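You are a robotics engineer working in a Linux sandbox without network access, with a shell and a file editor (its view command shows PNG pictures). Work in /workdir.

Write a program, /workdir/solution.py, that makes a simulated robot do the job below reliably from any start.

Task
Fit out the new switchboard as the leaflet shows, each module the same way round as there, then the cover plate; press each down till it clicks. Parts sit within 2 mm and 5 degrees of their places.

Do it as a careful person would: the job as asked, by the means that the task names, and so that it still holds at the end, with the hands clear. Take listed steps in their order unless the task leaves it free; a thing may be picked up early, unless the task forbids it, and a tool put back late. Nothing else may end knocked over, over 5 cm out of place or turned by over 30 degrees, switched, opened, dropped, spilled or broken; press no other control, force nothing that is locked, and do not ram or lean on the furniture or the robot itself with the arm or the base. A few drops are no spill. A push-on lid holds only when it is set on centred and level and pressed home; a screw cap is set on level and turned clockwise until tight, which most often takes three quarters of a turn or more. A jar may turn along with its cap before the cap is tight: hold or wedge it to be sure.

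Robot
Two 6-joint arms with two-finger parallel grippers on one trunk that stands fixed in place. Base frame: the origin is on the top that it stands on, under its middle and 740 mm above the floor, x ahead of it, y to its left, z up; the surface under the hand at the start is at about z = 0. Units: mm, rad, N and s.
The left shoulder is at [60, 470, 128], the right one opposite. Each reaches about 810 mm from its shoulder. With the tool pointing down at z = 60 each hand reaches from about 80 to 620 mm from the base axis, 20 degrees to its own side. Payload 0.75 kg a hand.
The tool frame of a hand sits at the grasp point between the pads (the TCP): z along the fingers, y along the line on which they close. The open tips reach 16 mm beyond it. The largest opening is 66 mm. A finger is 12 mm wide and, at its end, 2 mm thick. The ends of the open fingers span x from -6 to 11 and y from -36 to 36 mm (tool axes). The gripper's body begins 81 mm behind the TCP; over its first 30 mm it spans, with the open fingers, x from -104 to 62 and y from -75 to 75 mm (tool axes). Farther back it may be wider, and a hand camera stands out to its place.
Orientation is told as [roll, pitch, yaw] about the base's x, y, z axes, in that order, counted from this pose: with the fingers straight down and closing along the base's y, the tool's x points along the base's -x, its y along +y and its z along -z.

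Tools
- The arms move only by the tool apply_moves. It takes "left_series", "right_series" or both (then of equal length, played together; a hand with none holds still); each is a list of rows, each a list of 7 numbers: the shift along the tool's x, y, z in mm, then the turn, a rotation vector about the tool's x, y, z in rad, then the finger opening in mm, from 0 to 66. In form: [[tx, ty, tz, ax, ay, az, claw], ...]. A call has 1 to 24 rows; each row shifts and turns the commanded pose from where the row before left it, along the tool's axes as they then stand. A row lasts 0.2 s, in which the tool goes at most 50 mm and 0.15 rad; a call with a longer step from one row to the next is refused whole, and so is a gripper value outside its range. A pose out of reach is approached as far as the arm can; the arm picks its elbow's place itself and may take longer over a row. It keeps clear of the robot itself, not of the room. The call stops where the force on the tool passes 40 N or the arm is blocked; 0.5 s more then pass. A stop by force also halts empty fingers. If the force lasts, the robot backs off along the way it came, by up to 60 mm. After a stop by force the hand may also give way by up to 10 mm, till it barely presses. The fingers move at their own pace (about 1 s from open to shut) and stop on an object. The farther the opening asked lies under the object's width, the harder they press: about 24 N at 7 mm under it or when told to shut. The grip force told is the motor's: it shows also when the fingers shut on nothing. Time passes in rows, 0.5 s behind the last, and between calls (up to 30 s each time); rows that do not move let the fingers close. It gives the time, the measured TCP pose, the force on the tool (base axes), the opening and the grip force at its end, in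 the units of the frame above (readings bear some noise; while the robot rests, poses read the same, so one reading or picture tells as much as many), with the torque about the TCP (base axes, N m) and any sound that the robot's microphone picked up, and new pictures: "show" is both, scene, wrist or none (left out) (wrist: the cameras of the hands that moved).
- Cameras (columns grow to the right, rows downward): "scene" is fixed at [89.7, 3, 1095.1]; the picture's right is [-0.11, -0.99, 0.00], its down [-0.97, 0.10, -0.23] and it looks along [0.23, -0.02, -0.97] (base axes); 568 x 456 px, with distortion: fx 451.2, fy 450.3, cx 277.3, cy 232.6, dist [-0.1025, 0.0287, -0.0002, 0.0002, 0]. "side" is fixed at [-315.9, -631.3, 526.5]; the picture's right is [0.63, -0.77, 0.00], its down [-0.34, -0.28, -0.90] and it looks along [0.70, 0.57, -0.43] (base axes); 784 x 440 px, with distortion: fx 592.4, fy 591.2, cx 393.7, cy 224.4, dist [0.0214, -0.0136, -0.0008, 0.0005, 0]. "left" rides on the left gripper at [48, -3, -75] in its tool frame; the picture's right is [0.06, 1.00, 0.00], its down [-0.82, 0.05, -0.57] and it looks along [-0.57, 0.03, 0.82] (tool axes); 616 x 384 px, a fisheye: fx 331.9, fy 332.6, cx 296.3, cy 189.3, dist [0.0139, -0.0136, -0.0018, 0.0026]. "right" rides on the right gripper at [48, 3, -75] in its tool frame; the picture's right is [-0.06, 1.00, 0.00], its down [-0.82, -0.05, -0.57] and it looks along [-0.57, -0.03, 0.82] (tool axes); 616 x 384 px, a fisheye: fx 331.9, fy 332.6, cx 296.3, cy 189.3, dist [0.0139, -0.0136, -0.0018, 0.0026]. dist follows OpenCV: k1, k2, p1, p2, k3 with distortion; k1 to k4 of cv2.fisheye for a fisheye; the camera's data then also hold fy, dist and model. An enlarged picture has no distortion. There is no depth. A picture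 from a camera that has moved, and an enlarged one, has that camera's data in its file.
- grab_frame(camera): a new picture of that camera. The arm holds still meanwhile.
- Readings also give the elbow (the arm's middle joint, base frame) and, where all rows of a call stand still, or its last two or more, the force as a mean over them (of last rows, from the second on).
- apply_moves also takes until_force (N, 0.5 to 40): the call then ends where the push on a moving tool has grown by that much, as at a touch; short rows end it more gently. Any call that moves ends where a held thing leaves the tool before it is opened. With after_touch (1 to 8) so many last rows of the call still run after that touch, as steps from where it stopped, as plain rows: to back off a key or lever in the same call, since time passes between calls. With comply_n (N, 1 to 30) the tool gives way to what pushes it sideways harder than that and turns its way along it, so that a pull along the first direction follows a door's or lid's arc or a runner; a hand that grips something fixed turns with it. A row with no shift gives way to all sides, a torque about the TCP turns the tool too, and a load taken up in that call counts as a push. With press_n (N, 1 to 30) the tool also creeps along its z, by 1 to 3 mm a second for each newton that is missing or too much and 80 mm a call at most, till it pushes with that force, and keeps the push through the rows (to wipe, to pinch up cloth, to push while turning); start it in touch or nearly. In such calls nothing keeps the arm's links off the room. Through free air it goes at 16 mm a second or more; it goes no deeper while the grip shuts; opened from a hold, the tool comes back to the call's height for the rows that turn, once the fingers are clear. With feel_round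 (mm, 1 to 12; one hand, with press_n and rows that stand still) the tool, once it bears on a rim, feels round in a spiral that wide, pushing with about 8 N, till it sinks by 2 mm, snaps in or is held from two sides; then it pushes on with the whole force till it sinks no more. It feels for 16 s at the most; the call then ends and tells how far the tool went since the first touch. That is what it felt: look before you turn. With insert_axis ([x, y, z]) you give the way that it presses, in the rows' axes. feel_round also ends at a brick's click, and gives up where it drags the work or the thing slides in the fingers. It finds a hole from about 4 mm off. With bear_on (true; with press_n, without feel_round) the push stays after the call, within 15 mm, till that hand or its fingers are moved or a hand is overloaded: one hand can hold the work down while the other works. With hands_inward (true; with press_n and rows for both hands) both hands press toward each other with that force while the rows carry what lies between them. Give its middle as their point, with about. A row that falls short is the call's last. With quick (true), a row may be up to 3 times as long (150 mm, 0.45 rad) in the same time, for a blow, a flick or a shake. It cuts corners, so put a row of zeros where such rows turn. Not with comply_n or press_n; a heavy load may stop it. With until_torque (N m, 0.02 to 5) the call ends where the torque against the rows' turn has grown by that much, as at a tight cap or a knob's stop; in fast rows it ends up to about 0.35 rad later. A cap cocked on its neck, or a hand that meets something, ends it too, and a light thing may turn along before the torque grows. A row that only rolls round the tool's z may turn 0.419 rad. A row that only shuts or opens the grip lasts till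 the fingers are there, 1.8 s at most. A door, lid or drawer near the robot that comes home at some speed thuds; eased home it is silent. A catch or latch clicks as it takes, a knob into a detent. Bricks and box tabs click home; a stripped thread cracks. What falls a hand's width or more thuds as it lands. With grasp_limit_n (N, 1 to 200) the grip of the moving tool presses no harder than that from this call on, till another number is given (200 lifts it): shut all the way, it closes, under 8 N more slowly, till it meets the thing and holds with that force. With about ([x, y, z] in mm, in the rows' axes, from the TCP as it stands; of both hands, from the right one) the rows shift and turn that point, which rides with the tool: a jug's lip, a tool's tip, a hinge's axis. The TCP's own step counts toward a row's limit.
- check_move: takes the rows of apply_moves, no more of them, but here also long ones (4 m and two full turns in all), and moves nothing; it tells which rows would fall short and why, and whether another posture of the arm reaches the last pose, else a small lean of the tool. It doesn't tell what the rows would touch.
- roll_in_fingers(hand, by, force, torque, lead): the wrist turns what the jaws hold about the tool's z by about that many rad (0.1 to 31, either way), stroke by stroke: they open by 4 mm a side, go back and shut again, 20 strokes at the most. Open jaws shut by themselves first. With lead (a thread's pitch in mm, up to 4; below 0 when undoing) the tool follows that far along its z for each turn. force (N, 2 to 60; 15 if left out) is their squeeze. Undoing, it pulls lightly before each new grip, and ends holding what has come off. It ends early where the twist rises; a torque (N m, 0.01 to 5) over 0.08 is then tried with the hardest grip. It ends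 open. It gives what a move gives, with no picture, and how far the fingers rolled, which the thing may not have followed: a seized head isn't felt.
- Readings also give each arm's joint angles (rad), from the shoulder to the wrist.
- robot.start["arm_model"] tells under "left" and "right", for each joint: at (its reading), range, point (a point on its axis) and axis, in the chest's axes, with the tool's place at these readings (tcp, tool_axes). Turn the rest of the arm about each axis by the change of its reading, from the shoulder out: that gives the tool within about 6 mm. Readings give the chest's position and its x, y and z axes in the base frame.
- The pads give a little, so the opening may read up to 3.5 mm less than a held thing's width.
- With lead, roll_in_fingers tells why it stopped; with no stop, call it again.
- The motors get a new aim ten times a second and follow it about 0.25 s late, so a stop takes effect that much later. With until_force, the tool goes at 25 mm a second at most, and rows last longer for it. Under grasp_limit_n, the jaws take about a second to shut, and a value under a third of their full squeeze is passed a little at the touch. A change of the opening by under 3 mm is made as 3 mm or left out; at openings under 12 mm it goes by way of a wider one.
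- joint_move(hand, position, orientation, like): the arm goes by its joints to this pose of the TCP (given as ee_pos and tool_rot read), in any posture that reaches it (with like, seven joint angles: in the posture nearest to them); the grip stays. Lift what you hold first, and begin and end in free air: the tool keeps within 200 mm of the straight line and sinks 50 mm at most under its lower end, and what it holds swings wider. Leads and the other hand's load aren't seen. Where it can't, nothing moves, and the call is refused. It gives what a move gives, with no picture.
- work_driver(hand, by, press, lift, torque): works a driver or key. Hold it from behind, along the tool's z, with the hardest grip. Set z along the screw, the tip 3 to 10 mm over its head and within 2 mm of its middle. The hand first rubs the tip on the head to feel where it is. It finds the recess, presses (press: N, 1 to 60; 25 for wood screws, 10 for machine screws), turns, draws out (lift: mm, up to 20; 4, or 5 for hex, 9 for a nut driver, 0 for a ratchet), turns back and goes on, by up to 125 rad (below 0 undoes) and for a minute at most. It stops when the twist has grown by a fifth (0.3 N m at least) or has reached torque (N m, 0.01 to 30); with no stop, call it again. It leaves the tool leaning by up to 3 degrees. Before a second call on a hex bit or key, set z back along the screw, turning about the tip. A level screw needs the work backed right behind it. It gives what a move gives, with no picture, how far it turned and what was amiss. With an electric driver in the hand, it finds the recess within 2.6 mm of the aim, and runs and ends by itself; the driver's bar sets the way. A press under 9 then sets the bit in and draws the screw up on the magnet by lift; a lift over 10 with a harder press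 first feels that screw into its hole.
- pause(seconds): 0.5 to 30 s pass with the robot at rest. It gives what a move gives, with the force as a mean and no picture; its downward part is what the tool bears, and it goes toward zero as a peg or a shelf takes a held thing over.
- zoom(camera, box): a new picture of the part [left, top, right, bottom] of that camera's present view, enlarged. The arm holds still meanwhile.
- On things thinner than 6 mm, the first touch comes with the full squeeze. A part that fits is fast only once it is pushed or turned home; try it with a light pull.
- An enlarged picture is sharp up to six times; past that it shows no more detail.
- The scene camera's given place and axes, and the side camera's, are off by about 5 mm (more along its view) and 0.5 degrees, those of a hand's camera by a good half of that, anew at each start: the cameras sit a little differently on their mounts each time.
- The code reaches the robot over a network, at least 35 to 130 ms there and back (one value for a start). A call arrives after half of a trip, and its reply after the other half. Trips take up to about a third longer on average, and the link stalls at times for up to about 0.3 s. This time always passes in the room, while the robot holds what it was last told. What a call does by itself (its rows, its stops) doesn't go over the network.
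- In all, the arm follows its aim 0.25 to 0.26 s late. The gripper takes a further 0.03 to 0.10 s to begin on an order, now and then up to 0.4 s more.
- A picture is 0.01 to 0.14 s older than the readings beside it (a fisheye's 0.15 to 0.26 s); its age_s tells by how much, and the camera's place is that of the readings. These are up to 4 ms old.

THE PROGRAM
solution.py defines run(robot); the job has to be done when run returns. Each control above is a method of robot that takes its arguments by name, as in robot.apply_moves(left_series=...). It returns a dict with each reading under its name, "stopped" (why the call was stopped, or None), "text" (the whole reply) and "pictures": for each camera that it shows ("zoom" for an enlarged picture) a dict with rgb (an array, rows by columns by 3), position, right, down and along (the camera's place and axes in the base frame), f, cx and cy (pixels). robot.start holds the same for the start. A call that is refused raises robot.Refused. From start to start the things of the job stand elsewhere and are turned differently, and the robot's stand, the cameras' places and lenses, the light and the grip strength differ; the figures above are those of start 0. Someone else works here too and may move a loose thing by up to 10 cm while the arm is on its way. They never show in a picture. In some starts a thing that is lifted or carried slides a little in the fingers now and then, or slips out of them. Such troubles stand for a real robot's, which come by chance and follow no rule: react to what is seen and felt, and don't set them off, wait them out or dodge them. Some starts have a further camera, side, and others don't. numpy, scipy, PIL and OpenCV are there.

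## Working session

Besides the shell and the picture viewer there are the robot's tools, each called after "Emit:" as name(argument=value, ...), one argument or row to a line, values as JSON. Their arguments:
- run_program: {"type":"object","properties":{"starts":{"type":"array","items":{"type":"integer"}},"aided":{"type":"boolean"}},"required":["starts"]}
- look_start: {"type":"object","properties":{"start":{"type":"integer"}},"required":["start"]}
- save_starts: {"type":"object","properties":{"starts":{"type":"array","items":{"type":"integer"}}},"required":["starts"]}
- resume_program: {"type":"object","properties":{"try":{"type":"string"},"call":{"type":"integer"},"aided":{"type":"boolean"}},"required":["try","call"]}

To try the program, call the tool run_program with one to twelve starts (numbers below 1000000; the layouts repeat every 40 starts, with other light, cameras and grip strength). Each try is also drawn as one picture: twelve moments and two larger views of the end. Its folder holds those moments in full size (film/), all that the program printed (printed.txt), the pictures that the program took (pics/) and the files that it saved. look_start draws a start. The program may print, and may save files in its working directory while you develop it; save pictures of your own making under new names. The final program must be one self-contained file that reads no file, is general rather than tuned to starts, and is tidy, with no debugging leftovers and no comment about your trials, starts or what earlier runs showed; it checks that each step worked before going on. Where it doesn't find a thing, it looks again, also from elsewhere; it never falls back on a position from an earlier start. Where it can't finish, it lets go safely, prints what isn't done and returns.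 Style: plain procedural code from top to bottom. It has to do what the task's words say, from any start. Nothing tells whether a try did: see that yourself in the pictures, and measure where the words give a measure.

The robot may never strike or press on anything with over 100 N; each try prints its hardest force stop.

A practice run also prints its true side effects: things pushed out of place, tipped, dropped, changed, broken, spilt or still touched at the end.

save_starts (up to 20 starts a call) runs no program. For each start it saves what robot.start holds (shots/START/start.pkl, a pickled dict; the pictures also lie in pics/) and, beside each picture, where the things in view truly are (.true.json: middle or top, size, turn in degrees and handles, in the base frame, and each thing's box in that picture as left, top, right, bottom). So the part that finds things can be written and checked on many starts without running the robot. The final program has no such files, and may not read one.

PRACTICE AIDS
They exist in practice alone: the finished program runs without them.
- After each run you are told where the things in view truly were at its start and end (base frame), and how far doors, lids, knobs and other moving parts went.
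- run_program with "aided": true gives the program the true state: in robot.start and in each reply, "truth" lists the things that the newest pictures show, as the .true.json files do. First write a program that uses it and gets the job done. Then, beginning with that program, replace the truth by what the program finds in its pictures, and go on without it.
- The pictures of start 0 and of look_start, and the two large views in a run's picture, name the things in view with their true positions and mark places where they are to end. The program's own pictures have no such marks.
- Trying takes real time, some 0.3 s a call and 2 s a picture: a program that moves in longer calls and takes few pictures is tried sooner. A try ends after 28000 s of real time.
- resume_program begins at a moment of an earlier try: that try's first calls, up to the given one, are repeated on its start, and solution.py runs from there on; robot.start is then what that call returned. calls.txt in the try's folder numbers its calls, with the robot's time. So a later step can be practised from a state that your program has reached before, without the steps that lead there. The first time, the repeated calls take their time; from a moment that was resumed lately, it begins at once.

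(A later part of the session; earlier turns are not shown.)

```bash
cd /workdir; mkdir -p v; cat > /tmp/m.py <<'E'
import pickle,cv2,numpy as np
for g in range(5):
    ims=[]
    for s in range(g*8,g*8+8):
        d=pickle.load(open(f'shots/{s}/start.pkl','rb'))
        im=d['pictures']['scene']['rgb'][:,:,::-1].copy()
        im=cv2.resize(im,(568,456))[40:400]
        cv2.putText(im,str(s),(5,25),0,1,(0,0,255),2)
        ims.append(im)
    ims.append(np.zeros_like(ims[0]))
    cv2.imwrite(f'v/sc{g}.png',np.vstack([np.hstack(ims[i*3:i*3+3]) for i in range(3)]))
import json
for s in range(40):
    d=pickle.load(open(f'shots/{s}/start.pkl','rb'))
    t=json.load(open(f'shots/{s}/pics/000_scene.true.json'))['things']
    print(s,list(d['pictures']),d['pictures']['scene']['rgb'].shape,d['pictures']['scene']['position'],d['left_ee_pos'],d['right_ee_pos'],d['chest position'],d['arm_model']['left']['point'][1])
    print('   ',[(x['name'],x['centre'],x['size'],x['yaw'],x['tilt']) for x in t if x['name'] in('switchboard box','cover plate','cover tray','module tray')])
    print('   ',[x['name'].replace(' module','') for x in t if x['name'] not in('switchboard box','cover plate','cover tray','module tray')])
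E
python3 /tmp/m.py
```

```text
0 ['scene', 'right', 'left', 'side'] (456, 568, 3) [  89.7    3.  1095.1] [338.0, 379.6, 300.3] [395.0, -469.4, 203.4] [-0.1, -0.0, 128.1] [60.0, 470.0, 0.0]
    [('switchboard box', [333.0, -13.0, 24.0], [225.0, 159.0, 47.0], -88.0, 0), ('cover plate', [293.0, -314.0, 17.0], [225.0, 147.0, 8.0], -12.0, 6), ('cover tray', [369.0, -347.0, 9.0], [260.0, 190.0, 18.0], -112.0, 0), ('module tray', [369.0, 288.0, 6.0], [300.0, 190.0, 12.0], -87.0, 0)]
    ['white switch', 'white switch', 'white switch', 'white switch', 'fan regulator', 'pilot lamp', 'red switch', 'socket', 'charger', 'blank', 'folded yellow baby t-shirt', 'folded yellow baby t-shirt']
1 ['scene', 'right', 'left', 'side'] (456, 568, 3) [ -17.3 -683.9  911.2] [314.0, 276.4, 269.0] [395.7, -470.2, 203.7] [0.0, -0.1, 128.0] [60.0, 470.0, 0.0]
    [('switchboard box', [296.0, -33.0, 24.0], [225.0, 159.0, 47.0], -168.0, 0), ('cover plate', [427.0, -418.0, 21.0], [225.0, 147.0, 8.0], 160.0, 5), ('cover tray', [338.0, -374.0, 9.0], [260.0, 190.0, 18.0], -66.0, 0), ('module tray', [372.0, 268.0, 6.0], [300.0, 190.0, 12.0], -93.0, 0)]
    ['white switch', 'white switch', 'white switch', 'white switch', 'fan regulator', 'pilot lamp', 'red switch', 'socket', 'charger', 'blank', 'folded yellow baby t-shirt', 'folded yellow baby t-shirt']
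2 ['scene', 'right', 'left', 'side'] (456, 568, 3) [-324.4 -968.  1554.7] [299.4, 292.3, 303.0] [395.4, -469.5, 203.2] [0.1, 0.1, 127.9] [60.0, 470.0, 0.0]
    [('switchboard box', [237.0, -29.0, 24.0], [225.0, 159.0, 47.0], 43.0, 0), ('cover plate', [329.0, -404.0, 19.0], [225.0, 147.0, 8.0], 30.0, 3), ('cover tray', [336.0, -351.0, 9.0], [260.0, 190.0, 18.0], -74.0, 0), ('module tray', [379.0, 294.0, 6.0], [300.0, 190.0, 12.0], -95.0, 0)]
    ['white switch', 'white switch', 'white switch', 'white switch', 'fan regulator', 'pilot lamp', 'red switch', 'socket', 'charger', 'blank', 'folded yellow baby t-shirt', 'folded yellow baby t-shirt']
3 ['scene', 'right', 'left', 'side'] (456, 568, 3) [ 437.9 -623.4  670. ] [336.6, 319.3, 252.1] [289.2, -8.1, 225.3] [0.2, -0.0, 128.2] [60.0, 470.0, 0.0]
    [('switchboard box', [335.0, -8.0, 24.0], [225.0, 159.0, 47.0], -179.0, 0), ('cover plate', [205.0, -211.0, 16.0], [225.0, 147.0, 8.0], -175.0, 4), ('module tray', [382.0, 273.0, 6.0], [300.0, 190.0, 12.0], -94.0, 0), ('cover tray', [301.0, -331.0, 9.0], [260.0, 190.0, 18.0], -88.0, 0)]
    ['white switch', 'white switch', 'white switch', 'white switch', 'fan regulator', 'pilot lamp', 'red switch', 'socket', 'charger', 'blank', 'switchboard leaflet']
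4 ['scene', 'right', 'left', 'side'] (456, 568, 3) [ 447.6 -905.6  668.5] [317.0, 376.4, 264.4] [288.6, -11.7, 225.4] [-0.0, 0.0, 127.9] [60.0, 470.0, 0.0]
    [('switchboard box', [315.0, -15.0, 24.0], [225.0, 159.0, 47.0], 9.0, 0), ('cover plate', [316.0, -434.0, 22.0], [225.0, 147.0, 8.0], -82.0, 0), ('module tray', [375.0, 269.0, 6.0], [300.0, 190.0, 12.0], -89.0, 0), ('cover tray', [322.0, -336.0, 9.0], [260.0, 190.0, 18.0], -74.0, 0)]
    ['white switch', 'white switch', 'white switch', 'white switch', 'fan regulator', 'pilot lamp', 'red switch', 'socket', 'charger', 'blank', 'switchboard leaflet']
5 ['scene', 'right', 'left', 'side'] (456, 568, 3) [-57.6 346.8 959.7] [393.8, 330.4, 227.7] [289.1, -6.4, 225.1] [0.0, 0.1, 128.0] [60.0, 470.0, 0.0]
    [('switchboard box', [349.0, -54.0, 24.0], [225.0, 159.0, 47.0], 4.0, 0), ('cover plate', [291.0, -362.0, 19.0], [225.0, 147.0, 8.0], 35.0, 7), ('module tray', [378.0, 275.0, 6.0], [300.0, 190.0, 12.0], -95.0, 0), ('cover tray', [375.0, -370.0, 9.0], [260.0, 190.0, 18.0], -102.0, 0)]
    ['white switch', 'white switch', 'white switch', 'white switch', 'fan regulator', 'pilot lamp', 'red switch', 'socket', 'charger', 'blank', 'switchboard leaflet']
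6 ['scene', 'right', 'left', 'side'] (456, 568, 3) [ -686.8 -1045.8  1101.2] [385.6, 423.1, 269.2] [395.5, -471.0, 203.5] [0.0, -0.1, 127.9] [60.0, 470.0, 0.0]
    [('switchboard box', [327.0, -18.0, 24.0], [225.0, 159.0, 47.0], -93.0, 0), ('cover plate', [253.0, -337.0, 17.0], [225.0, 147.0, 8.0], -49.0, 6), ('cover tray', [349.0, -338.0, 9.0], [260.0, 190.0, 18.0], -106.0, 0), ('module tray', [405.0, 294.0, 6.0], [300.0, 190.0, 12.0], -89.0, 0)]
    ['white switch', 'white switch', 'white switch', 'white switch', 'fan regulator', 'pilot lamp', 'red switch', 'socket', 'charger', 'blank', 'folded yellow baby t-shirt', 'folded yellow baby t-shirt']
7 ['scene', 'right', 'left', 'side'] (456, 568, 3) [ -89.4 -964.7 1018.3] [339.0, 307.9, 268.6] [395.6, -469.8, 203.6] [-0.2, -0.1, 128.1] [60.0, 470.0, 0.0]
    [('switchboard box', [318.0, -34.0, 24.0], [225.0, 159.0, 47.0], -20.0, 0), ('cover plate', [259.0, -376.0, 18.0], [225.0, 147.0, 8.0], -65.0, 8), ('cover tray', [340.0, -335.0, 9.0], [260.0, 190.0, 18.0], -81.0, 0), ('module tray', [374.0, 261.0, 6.0], [300.0, 190.0, 12.0], -85.0, 0)]
    ['white switch', 'white switch', 'white switch', 'white switch', 'fan regulator', 'pilot lamp', 'red switch', 'socket', 'charger', 'blank', 'folded yellow baby t-shirt', 'folded yellow baby t-shirt']
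8 ['scene', 'right', 'left', 'side'] (456, 568, 3) [ 244.7 -875.6  658.4] [308.6, 357.9, 248.5] [288.4, -20.3, 224.4] [0.0, -0.1, 128.1] [60.0, 470.0, 0.0]
    [('switchboard box', [363.0, -27.0, 24.0], [225.0, 159.0, 47.0], -100.0, 0), ('cover plate', [331.0, -430.0, 21.0], [225.0, 147.0, 8.0], 179.0, 4), ('module tray', [381.0, 293.0, 6.0], [300.0, 190.0, 12.0], -87.0, 0), ('cover tray', [384.0, -362.0, 9.0], [260.0, 190.0, 18.0], -100.0, 0)]
    ['white switch', 'white switch', 'white switch', 'white switch', 'fan regulator', 'pilot lamp', 'red switch', 'socket', 'charger', 'blank', 'switchboard leaflet']
9 ['scene', 'right', 'left', 'side'] (456, 568, 3) [-357.  -821.1 1026. ] [296.2, 295.3, 344.3] [395.5, -469.0, 203.7] [-0.0, -0.1, 128.1] [60.0, 470.0, 0.0]
    [('switchboard box', [299.0, -27.0, 24.0], [225.0, 159.0, 47.0], -77.0, 0), ('cover plate', [299.0, -396.0, 19.0], [225.0, 147.0, 8.0], -80.0, 5), ('cover tray', [302.0, -344.0, 9.0], [260.0, 190.0, 18.0], -73.0, 0), ('module tray', [385.0, 277.0, 6.0], [300.0, 190.0, 12.0], -89.0, 0)]
    ['white switch', 'white switch', 'white switch', 'white switch', 'fan regulator', 'pilot lamp', 'red switch', 'socket', 'charger', 'blank', 'folded yellow baby t-shirt', 'folded yellow baby t-shirt']
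10 ['scene', 'right', 'left', 'side'] (456, 568, 3) [  619.6 -1132.4  1402.3] [404.5, 374.5, 248.6] [289.7, -2.5, 225.7] [0.0, 0.0, 128.0] [60.0, 470.0, 0.0]
    [('switchboard box', [326.0, -13.0, 24.0], [225.0, 159.0, 47.0], 5.0, 0), ('cover plate', [294.0, -336.0, 20.0], [225.0, 147.0, 8.0], -96.0, 2), ('module tray', [371.0, 304.0, 6.0], [300.0, 190.0, 12.0], -98.0, 0), ('cover tray', [344.0, -304.0, 9.0], [260.0, 190.0, 18.0], -100.0, 0)]
    ['white switch', 'white switch', 'white switch', 'white switch', 'fan regulator', 'pilot lamp', 'red switch', 'socket', 'charger', 'blank', 'switchboard leaflet']
11 ['scene', 'right', 'left', 'side'] (456, 568, 3) [ -63.5 -410.1  949.6] [327.6, 449.2, 275.0] [395.3, -471.0, 203.0] [0.2, 0.0, 127.9] [60.0, 470.0, 0.0]
    [('switchboard box', [280.0, -17.0, 24.0], [225.0, 159.0, 47.0], 94.0, 0), ('cover plate', [268.0, -303.0, 22.0], [225.0, 147.0, 8.0], -74.0, 0), ('cover tray', [307.0, -306.0, 9.0], [260.0, 190.0, 18.0], -101.0, 0), ('module tray', [368.0, 290.0, 6.0], [300.0, 190.0, 12.0], -76.0, 0)]
    ['white switch', 'white switch', 'white switch', 'white switch', 'fan regulator', 'pilot lamp', 'red switch', 'socket', 'charger', 'blank', 'folded yellow baby t-shirt', 'folded yellow baby t-shirt']
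12 ['scene', 'right', 'left', 'side'] (456, 568, 3) [-434.2 -843.  1004.5] [291.0, 300.9, 336.1] [300.7, -470.3, 325.3] [-0.0, 0.2, 128.1] [60.0, 470.0, 0.0]
    [('switchboard box', [195.0, 25.0, 24.0], [225.0, 159.0, 47.0], 103.0, 0), ('cover plate', [260.0, -344.0, 21.0], [225.0, 147.0, 8.0], -28.0, 3), ('module tray', [270.0, 320.0, 6.0], [300.0, 190.0, 12.0], -90.0, 0), ('cover tray', [264.0, -278.0, 9.0], [260.0, 190.0, 18.0], -78.0, 0)]
    ['white switch', 'white switch', 'white switch', 'white switch', 'fan regulator', 'pilot lamp', 'red switch', 'socket', 'charger', 'blank', 'folded yellow baby t-shirt', 'folded yellow baby t-shirt']
13 ['scene', 'right', 'left', 'side'] (456, 568, 3) [ -43.7 -648.8  956.1] [343.8, 470.7, 325.7] [395.5, -469.5, 203.3] [-0.1, -0.2, 127.9] [60.0, 470.0, 0.0]
    [('switchboard box', [251.0, -32.0, 24.0], [225.0, 159.0, 47.0], -69.0, 0), ('cover plate', [441.0, -391.0, 21.0], [225.0, 147.0, 8.0], 105.0, 10), ('cover tray', [354.0, -344.0, 9.0], [260.0, 190.0, 18.0], -72.0, 0), ('module tray', [376.0, 292.0, 6.0], [300.0, 190.0, 12.0], -86.0, 0)]
    ['white switch', 'white switch', 'white switch', 'white switch', 'fan regulator', 'pilot lamp', 'red switch', 'socket', 'charger', 'blank', 'folded yellow baby t-shirt', 'folded yellow baby t-shirt']
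14 ['scene', 'right', 'left', 'side'] (456, 568, 3) [-453.  -823.  1027.7] [299.4, 433.2, 280.4] [300.6, -469.9, 325.0] [-0.0, 0.1, 127.8] [60.0, 470.0, 0.0]
    [('switchboard box', [259.0, 3.0, 24.0], [225.0, 159.0, 47.0], -180.0, 0), ('cover plate', [240.0, -385.0, 22.0], [225.0, 147.0, 8.0], 115.0, 0), ('module tray', [278.0, 332.0, 6.0], [300.0, 190.0, 12.0], -102.0, 0), ('cover tray', [262.0, -289.0, 9.0], [260.0, 190.0, 18.0], -84.0, 0)]
    ['white switch', 'white switch', 'white switch', 'white switch', 'fan regulator', 'pilot lamp', 'red switch', 'socket', 'charger', 'blank', 'folded yellow baby t-shirt', 'folded yellow baby t-shirt']
15 ['scene', 'right', 'left', 'side'] (456, 568, 3) [-153.9 -952.3 1011.5] [313.0, 372.9, 305.1] [395.3, -470.4, 203.5] [0.2, -0.0, 127.9] [60.0, 470.0, 0.0]
    [('switchboard box', [286.0, 20.0, 24.0], [225.0, 159.0, 47.0], 130.0, 0), ('cover plate', [299.0, -343.0, 20.0], [225.0, 147.0, 8.0], 65.0, 5), ('cover tray', [300.0, -292.0, 9.0], [260.0, 190.0, 18.0], -80.0, 0), ('module tray', [337.0, 333.0, 6.0], [300.0, 190.0, 12.0], -98.0, 0)]
    ['white switch', 'white switch', 'white switch', 'white switch', 'fan regulator', 'pilot lamp', 'red switch', 'socket', 'charger', 'blank', 'folded yellow baby t-shirt', 'folded yellow baby t-shirt']
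16 ['scene', 'right', 'left', 'side'] (456, 568, 3) [-205.6 -782.2 1179.1] [317.9, 272.5, 299.7] [395.3, -471.0, 203.1] [-0.1, -0.0, 128.0] [60.0, 470.0, 0.0]
    [('switchboard box', [312.0, -38.0, 24.0], [225.0, 159.0, 47.0], -156.0, 0), ('cover plate', [386.0, -410.0, 18.0], [225.0, 147.0, 8.0], 9.0, 3), ('cover tray', [321.0, -362.0, 9.0], [260.0, 190.0, 18.0], -87.0, 0), ('module tray', [386.0, 286.0, 6.0], [300.0, 190.0, 12.0], -88.0, 0)]
    ['white switch', 'white switch', 'white switch', 'white switch', 'fan regulator', 'pilot lamp', 'red switch', 'socket', 'charger', 'blank', 'folded yellow baby t-shirt', 'folded yellow baby t-shirt']
17 ['scene', 'right', 'left', 'side'] (456, 568, 3) [-151.2 -545.3  817.2] [299.8, 402.8, 266.5] [288.3, -13.0, 225.5] [0.1, 0.1, 128.2] [60.0, 470.0, 0.0]
    [('switchboard box', [235.0, -22.0, 24.0], [225.0, 159.0, 47.0], -149.0, 0), ('cover plate', [232.0, -294.0, 18.0], [225.0, 147.0, 8.0], -40.0, 6), ('module tray', [391.0, 273.0, 6.0], [300.0, 190.0, 12.0], -88.0, 0), ('cover tray', [307.0, -339.0, 9.0], [260.0, 190.0, 18.0], -109.0, 0)]
    ['white switch', 'white switch', 'white switch', 'white switch', 'fan regulator', 'pilot lamp', 'red switch', 'socket', 'charger', 'blank', 'switchboard leaflet']
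18 ['scene', 'right', 'left', 'side'] (456, 568, 3) [ -473.3 -1123.4  1254.8] [291.4, 416.7, 323.3] [300.9, -470.5, 318.7] [-0.1, -0.1, 127.9] [60.0, 470.0, 0.0]
    [('switchboard box', [275.0, 59.0, 24.0], [225.0, 159.0, 47.0], -11.0, 0), ('cover plate', [223.0, -304.0, 19.0], [225.0, 147.0, 8.0], -155.0, 4), ('module tray', [270.0, 336.0, 6.0], [300.0, 190.0, 12.0], -85.0, 0), ('cover tray', [243.0, -255.0, 9.0], [260.0, 190.0, 18.0], -93.0, 0)]
    ['white switch', 'white switch', 'white switch', 'white switch', 'fan regulator', 'pilot lamp', 'red switch', 'socket', 'charger', 'blank', 'folded yellow baby t-shirt', 'folded yellow baby t-shirt']
19 ['scene', 'right', 'left', 'side'] (456, 568, 3) [ -92.  -446.   942.3] [356.3, 443.9, 271.4] [395.7, -469.1, 203.6] [0.0, 0.1, 127.9] [60.0, 470.0, 0.0]
    [('switchboard box', [314.0, 18.0, 24.0], [225.0, 159.0, 47.0], -10.0, 0), ('cover plate', [396.0, -326.0, 18.0], [225.0, 147.0, 8.0], -166.0, 5), ('cover tray', [320.0, -263.0, 9.0], [260.0, 190.0, 18.0], -91.0, 0), ('module tray', [349.0, 296.0, 6.0], [300.0, 190.0, 12.0], -93.0, 0)]
    ['white switch', 'white switch', 'white switch', 'white switch', 'fan regulator', 'pilot lamp', 'red switch', 'socket', 'charger', 'blank', 'folded yellow baby t-shirt', 'folded yellow baby t-shirt']
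20 ['scene', 'right', 'left', 'side'] (456, 568, 3) [ 506.8 -793.2  657.4] [293.9, 298.3, 327.5] [288.9, -3.7, 225.7] [0.0, -0.0, 128.1] [60.0, 470.0, 0.0]
    [('switchboard box', [373.0, -19.0, 24.0], [225.0, 159.0, 47.0], 172.0, 0), ('cover plate', [310.0, -312.0, 22.0], [225.0, 147.0, 8.0], -128.0, 0), ('module tray', [376.0, 284.0, 6.0], [300.0, 190.0, 12.0], -89.0, 0), ('cover tray', [337.0, -308.0, 9.0], [260.0, 190.0, 18.0], -106.0, 0)]
    ['white switch', 'white switch', 'white switch', 'white switch', 'fan regulator', 'pilot lamp', 'red switch', 'socket', 'charger', 'blank', 'switchboard leaflet']
21 ['scene', 'right', 'left', 'side'] (456, 568, 3) [ 564.3 -694.9  710.1] [340.6, 292.6, 264.5] [350.4, -44.8, 225.7] [-0.0, 0.0, 128.1] [60.0, 470.0, 0.0]
    [('switchboard box', [368.0, -45.0, 24.0], [225.0, 159.0, 47.0], 91.0, 0), ('cover plate', [285.0, -330.0, 21.0], [225.0, 147.0, 8.0], 3.0, 5), ('module tray', [405.0, 263.0, 6.0], [300.0, 190.0, 12.0], -91.0, 0), ('cover tray', [336.0, -334.0, 9.0], [260.0, 190.0, 18.0], -112.0, 0)]
    ['white switch', 'white switch', 'white switch', 'white switch', 'fan regulator', 'pilot lamp', 'red switch', 'socket', 'charger', 'blank', 'switchboard leaflet']
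22 ['scene', 'right', 'left', 'side'] (456, 568, 3) [ -80.6 -517.6  945.1] [402.7, 407.0, 248.1] [395.2, -469.3, 203.1] [-0.1, -0.1, 128.1] [60.0, 470.0, 0.0]
    [('switchboard box', [307.0, -24.0, 24.0], [225.0, 159.0, 47.0], 164.0, 0), ('cover plate', [309.0, -404.0, 22.0], [225.0, 147.0, 8.0], -162.0, 0), ('cover tray', [336.0, -319.0, 9.0], [260.0, 190.0, 18.0], -105.0, 0), ('module tray', [385.0, 291.0, 6.0], [300.0, 190.0, 12.0], -101.0, 0)]
    ['white switch', 'white switch', 'white switch', 'white switch', 'fan regulator', 'pilot lamp', 'red switch', 'socket', 'charger', 'blank', 'folded yellow baby t-shirt', 'folded yellow baby t-shirt']
23 ['scene', 'right', 'left', 'side'] (456, 568, 3) [-121.  -663.1  702.2] [354.0, 438.5, 328.8] [395.7, -469.3, 203.5] [-0.0, -0.1, 128.0] [60.0, 470.0, 0.0]
    [('switchboard box', [326.0, -8.0, 24.0], [225.0, 159.0, 47.0], -90.0, 0), ('cover plate', [252.0, -277.0, 19.0], [225.0, 147.0, 8.0], 6.0, 3), ('cover tray', [301.0, -328.0, 9.0], [260.0, 190.0, 18.0], -84.0, 0), ('module tray', [376.0, 288.0, 6.0], [300.0, 190.0, 12.0], -90.0, 0)]
    ['white switch', 'white switch', 'white switch', 'white switch', 'fan regulator', 'pilot lamp', 'red switch', 'socket', 'charger', 'blank', 'folded yellow baby t-shirt', 'folded yellow baby t-shirt']
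24 ['scene', 'right', 'left', 'side'] (456, 568, 3) [-347.9 -952.9  858.4] [318.2, 388.1, 263.5] [395.4, -468.8, 203.5] [0.1, 0.2, 128.1] [60.0, 470.0, 0.0]
    [('switchboard box', [244.0, 23.0, 24.0], [225.0, 159.0, 47.0], -106.0, 0), ('cover plate', [268.0, -351.0, 21.0], [225.0, 147.0, 8.0], -159.0, 5), ('module tray', [384.0, 331.0, 6.0], [300.0, 190.0, 12.0], -82.0, 0), ('cover tray', [316.0, -272.0, 9.0], [260.0, 190.0, 18.0], -89.0, 0)]
    ['white switch', 'white switch', 'white switch', 'white switch', 'fan regulator', 'pilot lamp', 'red switch', 'socket', 'charger', 'blank', 'folded yellow baby t-shirt', 'folded yellow baby t-shirt']
25 ['scene', 'right', 'left', 'side'] (456, 568, 3) [-132.5 -481.4  928.8] [325.2, 477.8, 275.2] [300.7, -469.8, 325.3] [0.2, -0.2, 128.1] [60.0, 470.0, 0.0]
    [('switchboard box', [261.0, 21.0, 24.0], [225.0, 159.0, 47.0], -165.0, 0), ('cover plate', [175.0, -248.0, 22.0], [225.0, 147.0, 8.0], 133.0, 0), ('module tray', [276.0, 326.0, 6.0], [300.0, 190.0, 12.0], -89.0, 0), ('cover tray', [223.0, -253.0, 9.0], [260.0, 190.0, 18.0], -85.0, 0)]
    ['white switch', 'white switch', 'white switch', 'white switch', 'fan regulator', 'pilot lamp', 'red switch', 'socket', 'charger', 'blank', 'folded yellow baby t-shirt', 'folded yellow baby t-shirt']
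26 ['scene', 'right', 'left', 'side'] (456, 568, 3) [-176.6 -538.9  784.9] [268.4, 321.6, 349.4] [395.5, -469.4, 203.6] [-0.1, -0.1, 127.9] [60.0, 470.0, 0.0]
    [('switchboard box', [370.0, -17.0, 24.0], [225.0, 159.0, 47.0], -81.0, 0), ('cover plate', [261.0, -294.0, 20.0], [225.0, 147.0, 8.0], 103.0, 4), ('cover tray', [323.0, -322.0, 9.0], [260.0, 190.0, 18.0], -90.0, 0), ('module tray', [376.0, 283.0, 6.0], [300.0, 190.0, 12.0], -89.0, 0)]
    ['white switch', 'white switch', 'white switch', 'white switch', 'fan regulator', 'pilot lamp', 'red switch', 'socket', 'charger', 'blank', 'folded yellow baby t-shirt', 'folded yellow baby t-shirt']
27 ['scene', 'right', 'left', 'side'] (456, 568, 3) [ 475.8 -647.   678. ] [367.0, 334.8, 255.1] [350.3, -45.0, 225.3] [-0.2, -0.1, 127.9] [60.0, 470.0, 0.0]
    [('switchboard box', [304.0, -22.0, 24.0], [225.0, 159.0, 47.0], -15.0, 0), ('cover plate', [242.0, -243.0, 15.0], [225.0, 147.0, 8.0], 2.0, 6), ('module tray', [399.0, 251.0, 6.0], [300.0, 190.0, 12.0], -91.0, 0), ('cover tray', [347.0, -315.0, 9.0], [260.0, 190.0, 18.0], -89.0, 0)]
    ['white switch', 'white switch', 'white switch', 'white switch', 'fan regulator', 'pilot lamp', 'red switch', 'socket', 'charger', 'blank', 'switchboard leaflet']
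28 ['scene', 'right', 'left', 'side'] (456, 568, 3) [-448.4 -857.3 1481.3] [331.2, 492.5, 351.1] [395.5, -470.6, 203.5] [0.1, -0.1, 128.0] [60.0, 470.0, 0.0]
    [('switchboard box', [306.0, 30.0, 24.0], [225.0, 159.0, 47.0], -103.0, 0), ('cover plate', [182.0, -269.0, 18.0], [225.0, 147.0, 8.0], -57.0, 7), ('cover tray', [271.0, -263.0, 9.0], [260.0, 190.0, 18.0], -85.0, 0), ('module tray', [327.0, 343.0, 6.0], [300.0, 190.0, 12.0], -93.0, 0)]
    ['white switch', 'white switch', 'white switch', 'white switch', 'fan regulator', 'pilot lamp', 'red switch', 'socket', 'charger', 'blank', 'folded yellow baby t-shirt', 'folded yellow baby t-shirt']
29 ['scene', 'right', 'left', 'side'] (456, 568, 3) [-267.1 -566.1  749.9] [288.1, 387.2, 262.2] [288.6, -3.2, 225.8] [0.1, -0.2, 127.9] [60.0, 470.0, 0.0]
    [('switchboard box', [231.0, -23.0, 24.0], [225.0, 159.0, 47.0], 11.0, 0), ('cover plate', [336.0, -323.0, 19.0], [225.0, 147.0, 8.0], 17.0, 3), ('module tray', [406.0, 290.0, 6.0], [300.0, 190.0, 12.0], -88.0, 0), ('cover tray', [355.0, -288.0, 9.0], [260.0, 190.0, 18.0], -91.0, 0)]
    ['white switch', 'white switch', 'white switch', 'white switch', 'fan regulator', 'pilot lamp', 'red switch', 'socket', 'charger', 'blank', 'switchboard leaflet']
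30 ['scene', 'right', 'left', 'side'] (456, 568, 3) [ -47.6 -604.4  832.6] [395.6, 362.9, 256.1] [395.2, -469.9, 203.3] [0.2, 0.2, 127.9] [60.0, 470.0, 0.0]
    [('switchboard box', [310.0, -12.0, 24.0], [225.0, 159.0, 47.0], -10.0, 0), ('cover plate', [242.0, -239.0, 16.0], [225.0, 147.0, 8.0], -17.0, 6), ('module tray', [378.0, 276.0, 6.0], [300.0, 190.0, 12.0], -77.0, 0), ('cover tray', [335.0, -296.0, 9.0], [260.0, 190.0, 18.0], -109.0, 0)]
    ['white switch', 'white switch', 'white switch', 'white switch', 'fan regulator', 'pilot lamp', 'red switch', 'socket', 'charger', 'blank', 'folded yellow baby t-shirt', 'folded yellow baby t-shirt']
31 ['scene', 'right', 'left', 'side'] (456, 568, 3) [  401.1 -1086.2  1003.8] [305.4, 320.5, 309.0] [288.0, -16.5, 226.1] [0.0, 0.0, 127.9] [60.0, 470.0, 0.0]
    [('switchboard box', [346.0, -32.0, 24.0], [225.0, 159.0, 47.0], 80.0, 0), ('cover plate', [359.0, -417.0, 22.0], [225.0, 147.0, 8.0], 94.0, 8), ('module tray', [399.0, 284.0, 6.0], [300.0, 190.0, 12.0], -90.0, 0), ('cover tray', [353.0, -319.0, 9.0], [260.0, 190.0, 18.0], -92.0, 0)]
    ['white switch', 'white switch', 'white switch', 'white switch', 'fan regulator', 'pilot lamp', 'red switch', 'socket', 'charger', 'blank', 'switchboard leaflet']
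32 ['scene', 'right', 'left', 'side'] (456, 568, 3) [-190.  -740.  1218.2] [282.8, 307.6, 332.3] [395.4, -470.6, 203.6] [-0.0, -0.1, 128.1] [60.0, 470.0, 0.0]
    [('switchboard box', [234.0, -29.0, 24.0], [225.0, 159.0, 47.0], 68.0, 0), ('cover plate', [300.0, -400.0, 21.0], [225.0, 147.0, 8.0], 97.0, 3), ('cover tray', [323.0, -335.0, 9.0], [260.0, 190.0, 18.0], -86.0, 0), ('module tray', [392.0, 291.0, 6.0], [300.0, 190.0, 12.0], -94.0, 0)]
    ['white switch', 'white switch', 'white switch', 'white switch', 'fan regulator', 'pilot lamp', 'red switch', 'socket', 'charger', 'blank', 'folded yellow baby t-shirt', 'folded yellow baby t-shirt']
33 ['scene', 'right', 'left', 'side'] (456, 568, 3) [ -449.1 -1077.   1384.2] [387.1, 338.1, 262.2] [287.1, -23.4, 226.0] [-0.0, -0.0, 127.9] [60.0, 470.0, 0.0]
    [('switchboard box', [306.0, -51.0, 24.0], [225.0, 159.0, 47.0], 9.0, 0), ('cover plate', [360.0, -394.0, 21.0], [225.0, 147.0, 8.0], 48.0, 6), ('module tray', [383.0, 275.0, 6.0], [300.0, 190.0, 12.0], -98.0, 0), ('cover tray', [356.0, -319.0, 9.0], [260.0, 190.0, 18.0], -73.0, 0)]
    ['white switch', 'white switch', 'white switch', 'white switch', 'fan regulator', 'pilot lamp', 'red switch', 'socket', 'charger', 'blank', 'switchboard leaflet']
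34 ['scene', 'right', 'left', 'side'] (456, 568, 3) [-432.5 -893.8  911.1] [280.2, 310.5, 341.4] [288.4, -9.7, 225.6] [-0.0, 0.0, 128.1] [60.0, 470.0, 0.0]
    [('switchboard box', [305.0, -16.0, 24.0], [225.0, 159.0, 47.0], 167.0, 0), ('cover plate', [363.0, -386.0, 22.0], [225.0, 147.0, 8.0], -69.0, 0), ('module tray', [405.0, 284.0, 6.0], [300.0, 190.0, 12.0], -88.0, 0), ('cover tray', [349.0, -292.0, 9.0], [260.0, 190.0, 18.0], -96.0, 0)]
    ['white switch', 'white switch', 'white switch', 'white switch', 'fan regulator', 'pilot lamp', 'red switch', 'socket', 'charger', 'blank', 'switchboard leaflet']
35 ['scene', 'right', 'left', 'side'] (456, 568, 3) [ 126.8 -809.6  675.6] [275.1, 316.0, 330.4] [287.9, -16.9, 226.1] [0.0, -0.0, 128.0] [60.0, 470.0, 0.0]
    [('switchboard box', [345.0, -5.0, 24.0], [225.0, 159.0, 47.0], -168.0, 0), ('cover plate', [335.0, -335.0, 21.0], [225.0, 147.0, 8.0], 66.0, 3), ('cover tray', [309.0, -272.0, 9.0], [260.0, 190.0, 18.0], -103.0, 0), ('module tray', [400.0, 280.0, 6.0], [300.0, 190.0, 12.0], -93.0, 0)]
    ['white switch', 'white switch', 'white switch', 'white switch', 'fan regulator', 'pilot lamp', 'red switch', 'socket', 'charger', 'blank', 'switchboard leaflet']
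36 ['scene', 'right', 'left', 'side'] (456, 568, 3) [  216.2 -1216.5   841.9] [439.0, 392.2, 227.6] [287.8, -24.1, 225.8] [-0.1, 0.1, 127.9] [60.0, 470.0, 0.0]
    [('switchboard box', [307.0, -38.0, 24.0], [225.0, 159.0, 47.0], -171.0, 0), ('cover plate', [383.0, -394.0, 18.0], [225.0, 147.0, 8.0], -153.0, 4), ('module tray', [372.0, 235.0, 6.0], [300.0, 190.0, 12.0], -95.0, 0), ('cover tray', [307.0, -381.0, 9.0], [260.0, 190.0, 18.0], -68.0, 0)]
    ['white switch', 'white switch', 'white switch', 'white switch', 'fan regulator', 'pilot lamp', 'red switch', 'socket', 'charger', 'blank', 'switchboard leaflet']
37 ['scene', 'right', 'left', 'side'] (456, 568, 3) [-260.9 -497.7  861.6] [366.4, 396.3, 295.3] [300.8, -470.0, 325.3] [-0.1, 0.0, 128.0] [60.0, 470.0, 0.0]
    [('switchboard box', [204.0, 52.0, 24.0], [225.0, 159.0, 47.0], -178.0, 0), ('cover plate', [262.0, -295.0, 22.0], [225.0, 147.0, 8.0], 56.0, 0), ('module tray', [274.0, 331.0, 6.0], [300.0, 190.0, 12.0], -99.0, 0), ('cover tray', [262.0, -207.0, 9.0], [260.0, 190.0, 18.0], -87.0, 0)]
    ['white switch', 'white switch', 'white switch', 'white switch', 'fan regulator', 'pilot lamp', 'red switch', 'socket', 'charger', 'blank', 'folded yellow baby t-shirt', 'folded yellow baby t-shirt']
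38 ['scene', 'right', 'left', 'side'] (456, 568, 3) [-281.1 -613.9  984.9] [289.7, 302.5, 323.6] [288.7, -8.3, 225.4] [-0.1, -0.1, 128.1] [60.0, 470.0, 0.0]
    [('switchboard box', [374.0, 11.0, 24.0], [225.0, 159.0, 47.0], 177.0, 0), ('cover plate', [283.0, -226.0, 18.0], [225.0, 147.0, 8.0], -176.0, 9), ('module tray', [371.0, 282.0, 6.0], [300.0, 190.0, 12.0], -83.0, 0), ('cover tray', [311.0, -344.0, 9.0], [260.0, 190.0, 18.0], -87.0, 0)]
    ['white switch', 'white switch', 'white switch', 'white switch', 'fan regulator', 'pilot lamp', 'red switch', 'socket', 'charger', 'blank', 'switchboard leaflet']
39 ['scene', 'right', 'left', 'side'] (456, 568, 3) [-405.6 -641.4 1177.5] [281.1, 378.3, 268.6] [300.5, -469.8, 325.4] [-0.0, -0.2, 127.9] [60.0, 470.0, 0.0]
    [('switchboard box', [187.0, 13.0, 24.0], [225.0, 159.0, 47.0], 3.0, 0), ('cover plate', [77.0, -224.0, 17.0], [225.0, 147.0, 8.0], -54.0, 6), ('module tray', [257.0, 320.0, 6.0], [300.0, 190.0, 12.0], -91.0, 0), ('cover tray', [178.0, -234.0, 9.0], [260.0, 190.0, 18.0], -98.0, 0)]
    ['white switch', 'white switch', 'white switch', 'white switch', 'fan regulator', 'pilot lamp', 'red switch', 'socket', 'charger', 'blank', 'folded yellow baby t-shirt', 'folded yellow baby t-shirt']
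```

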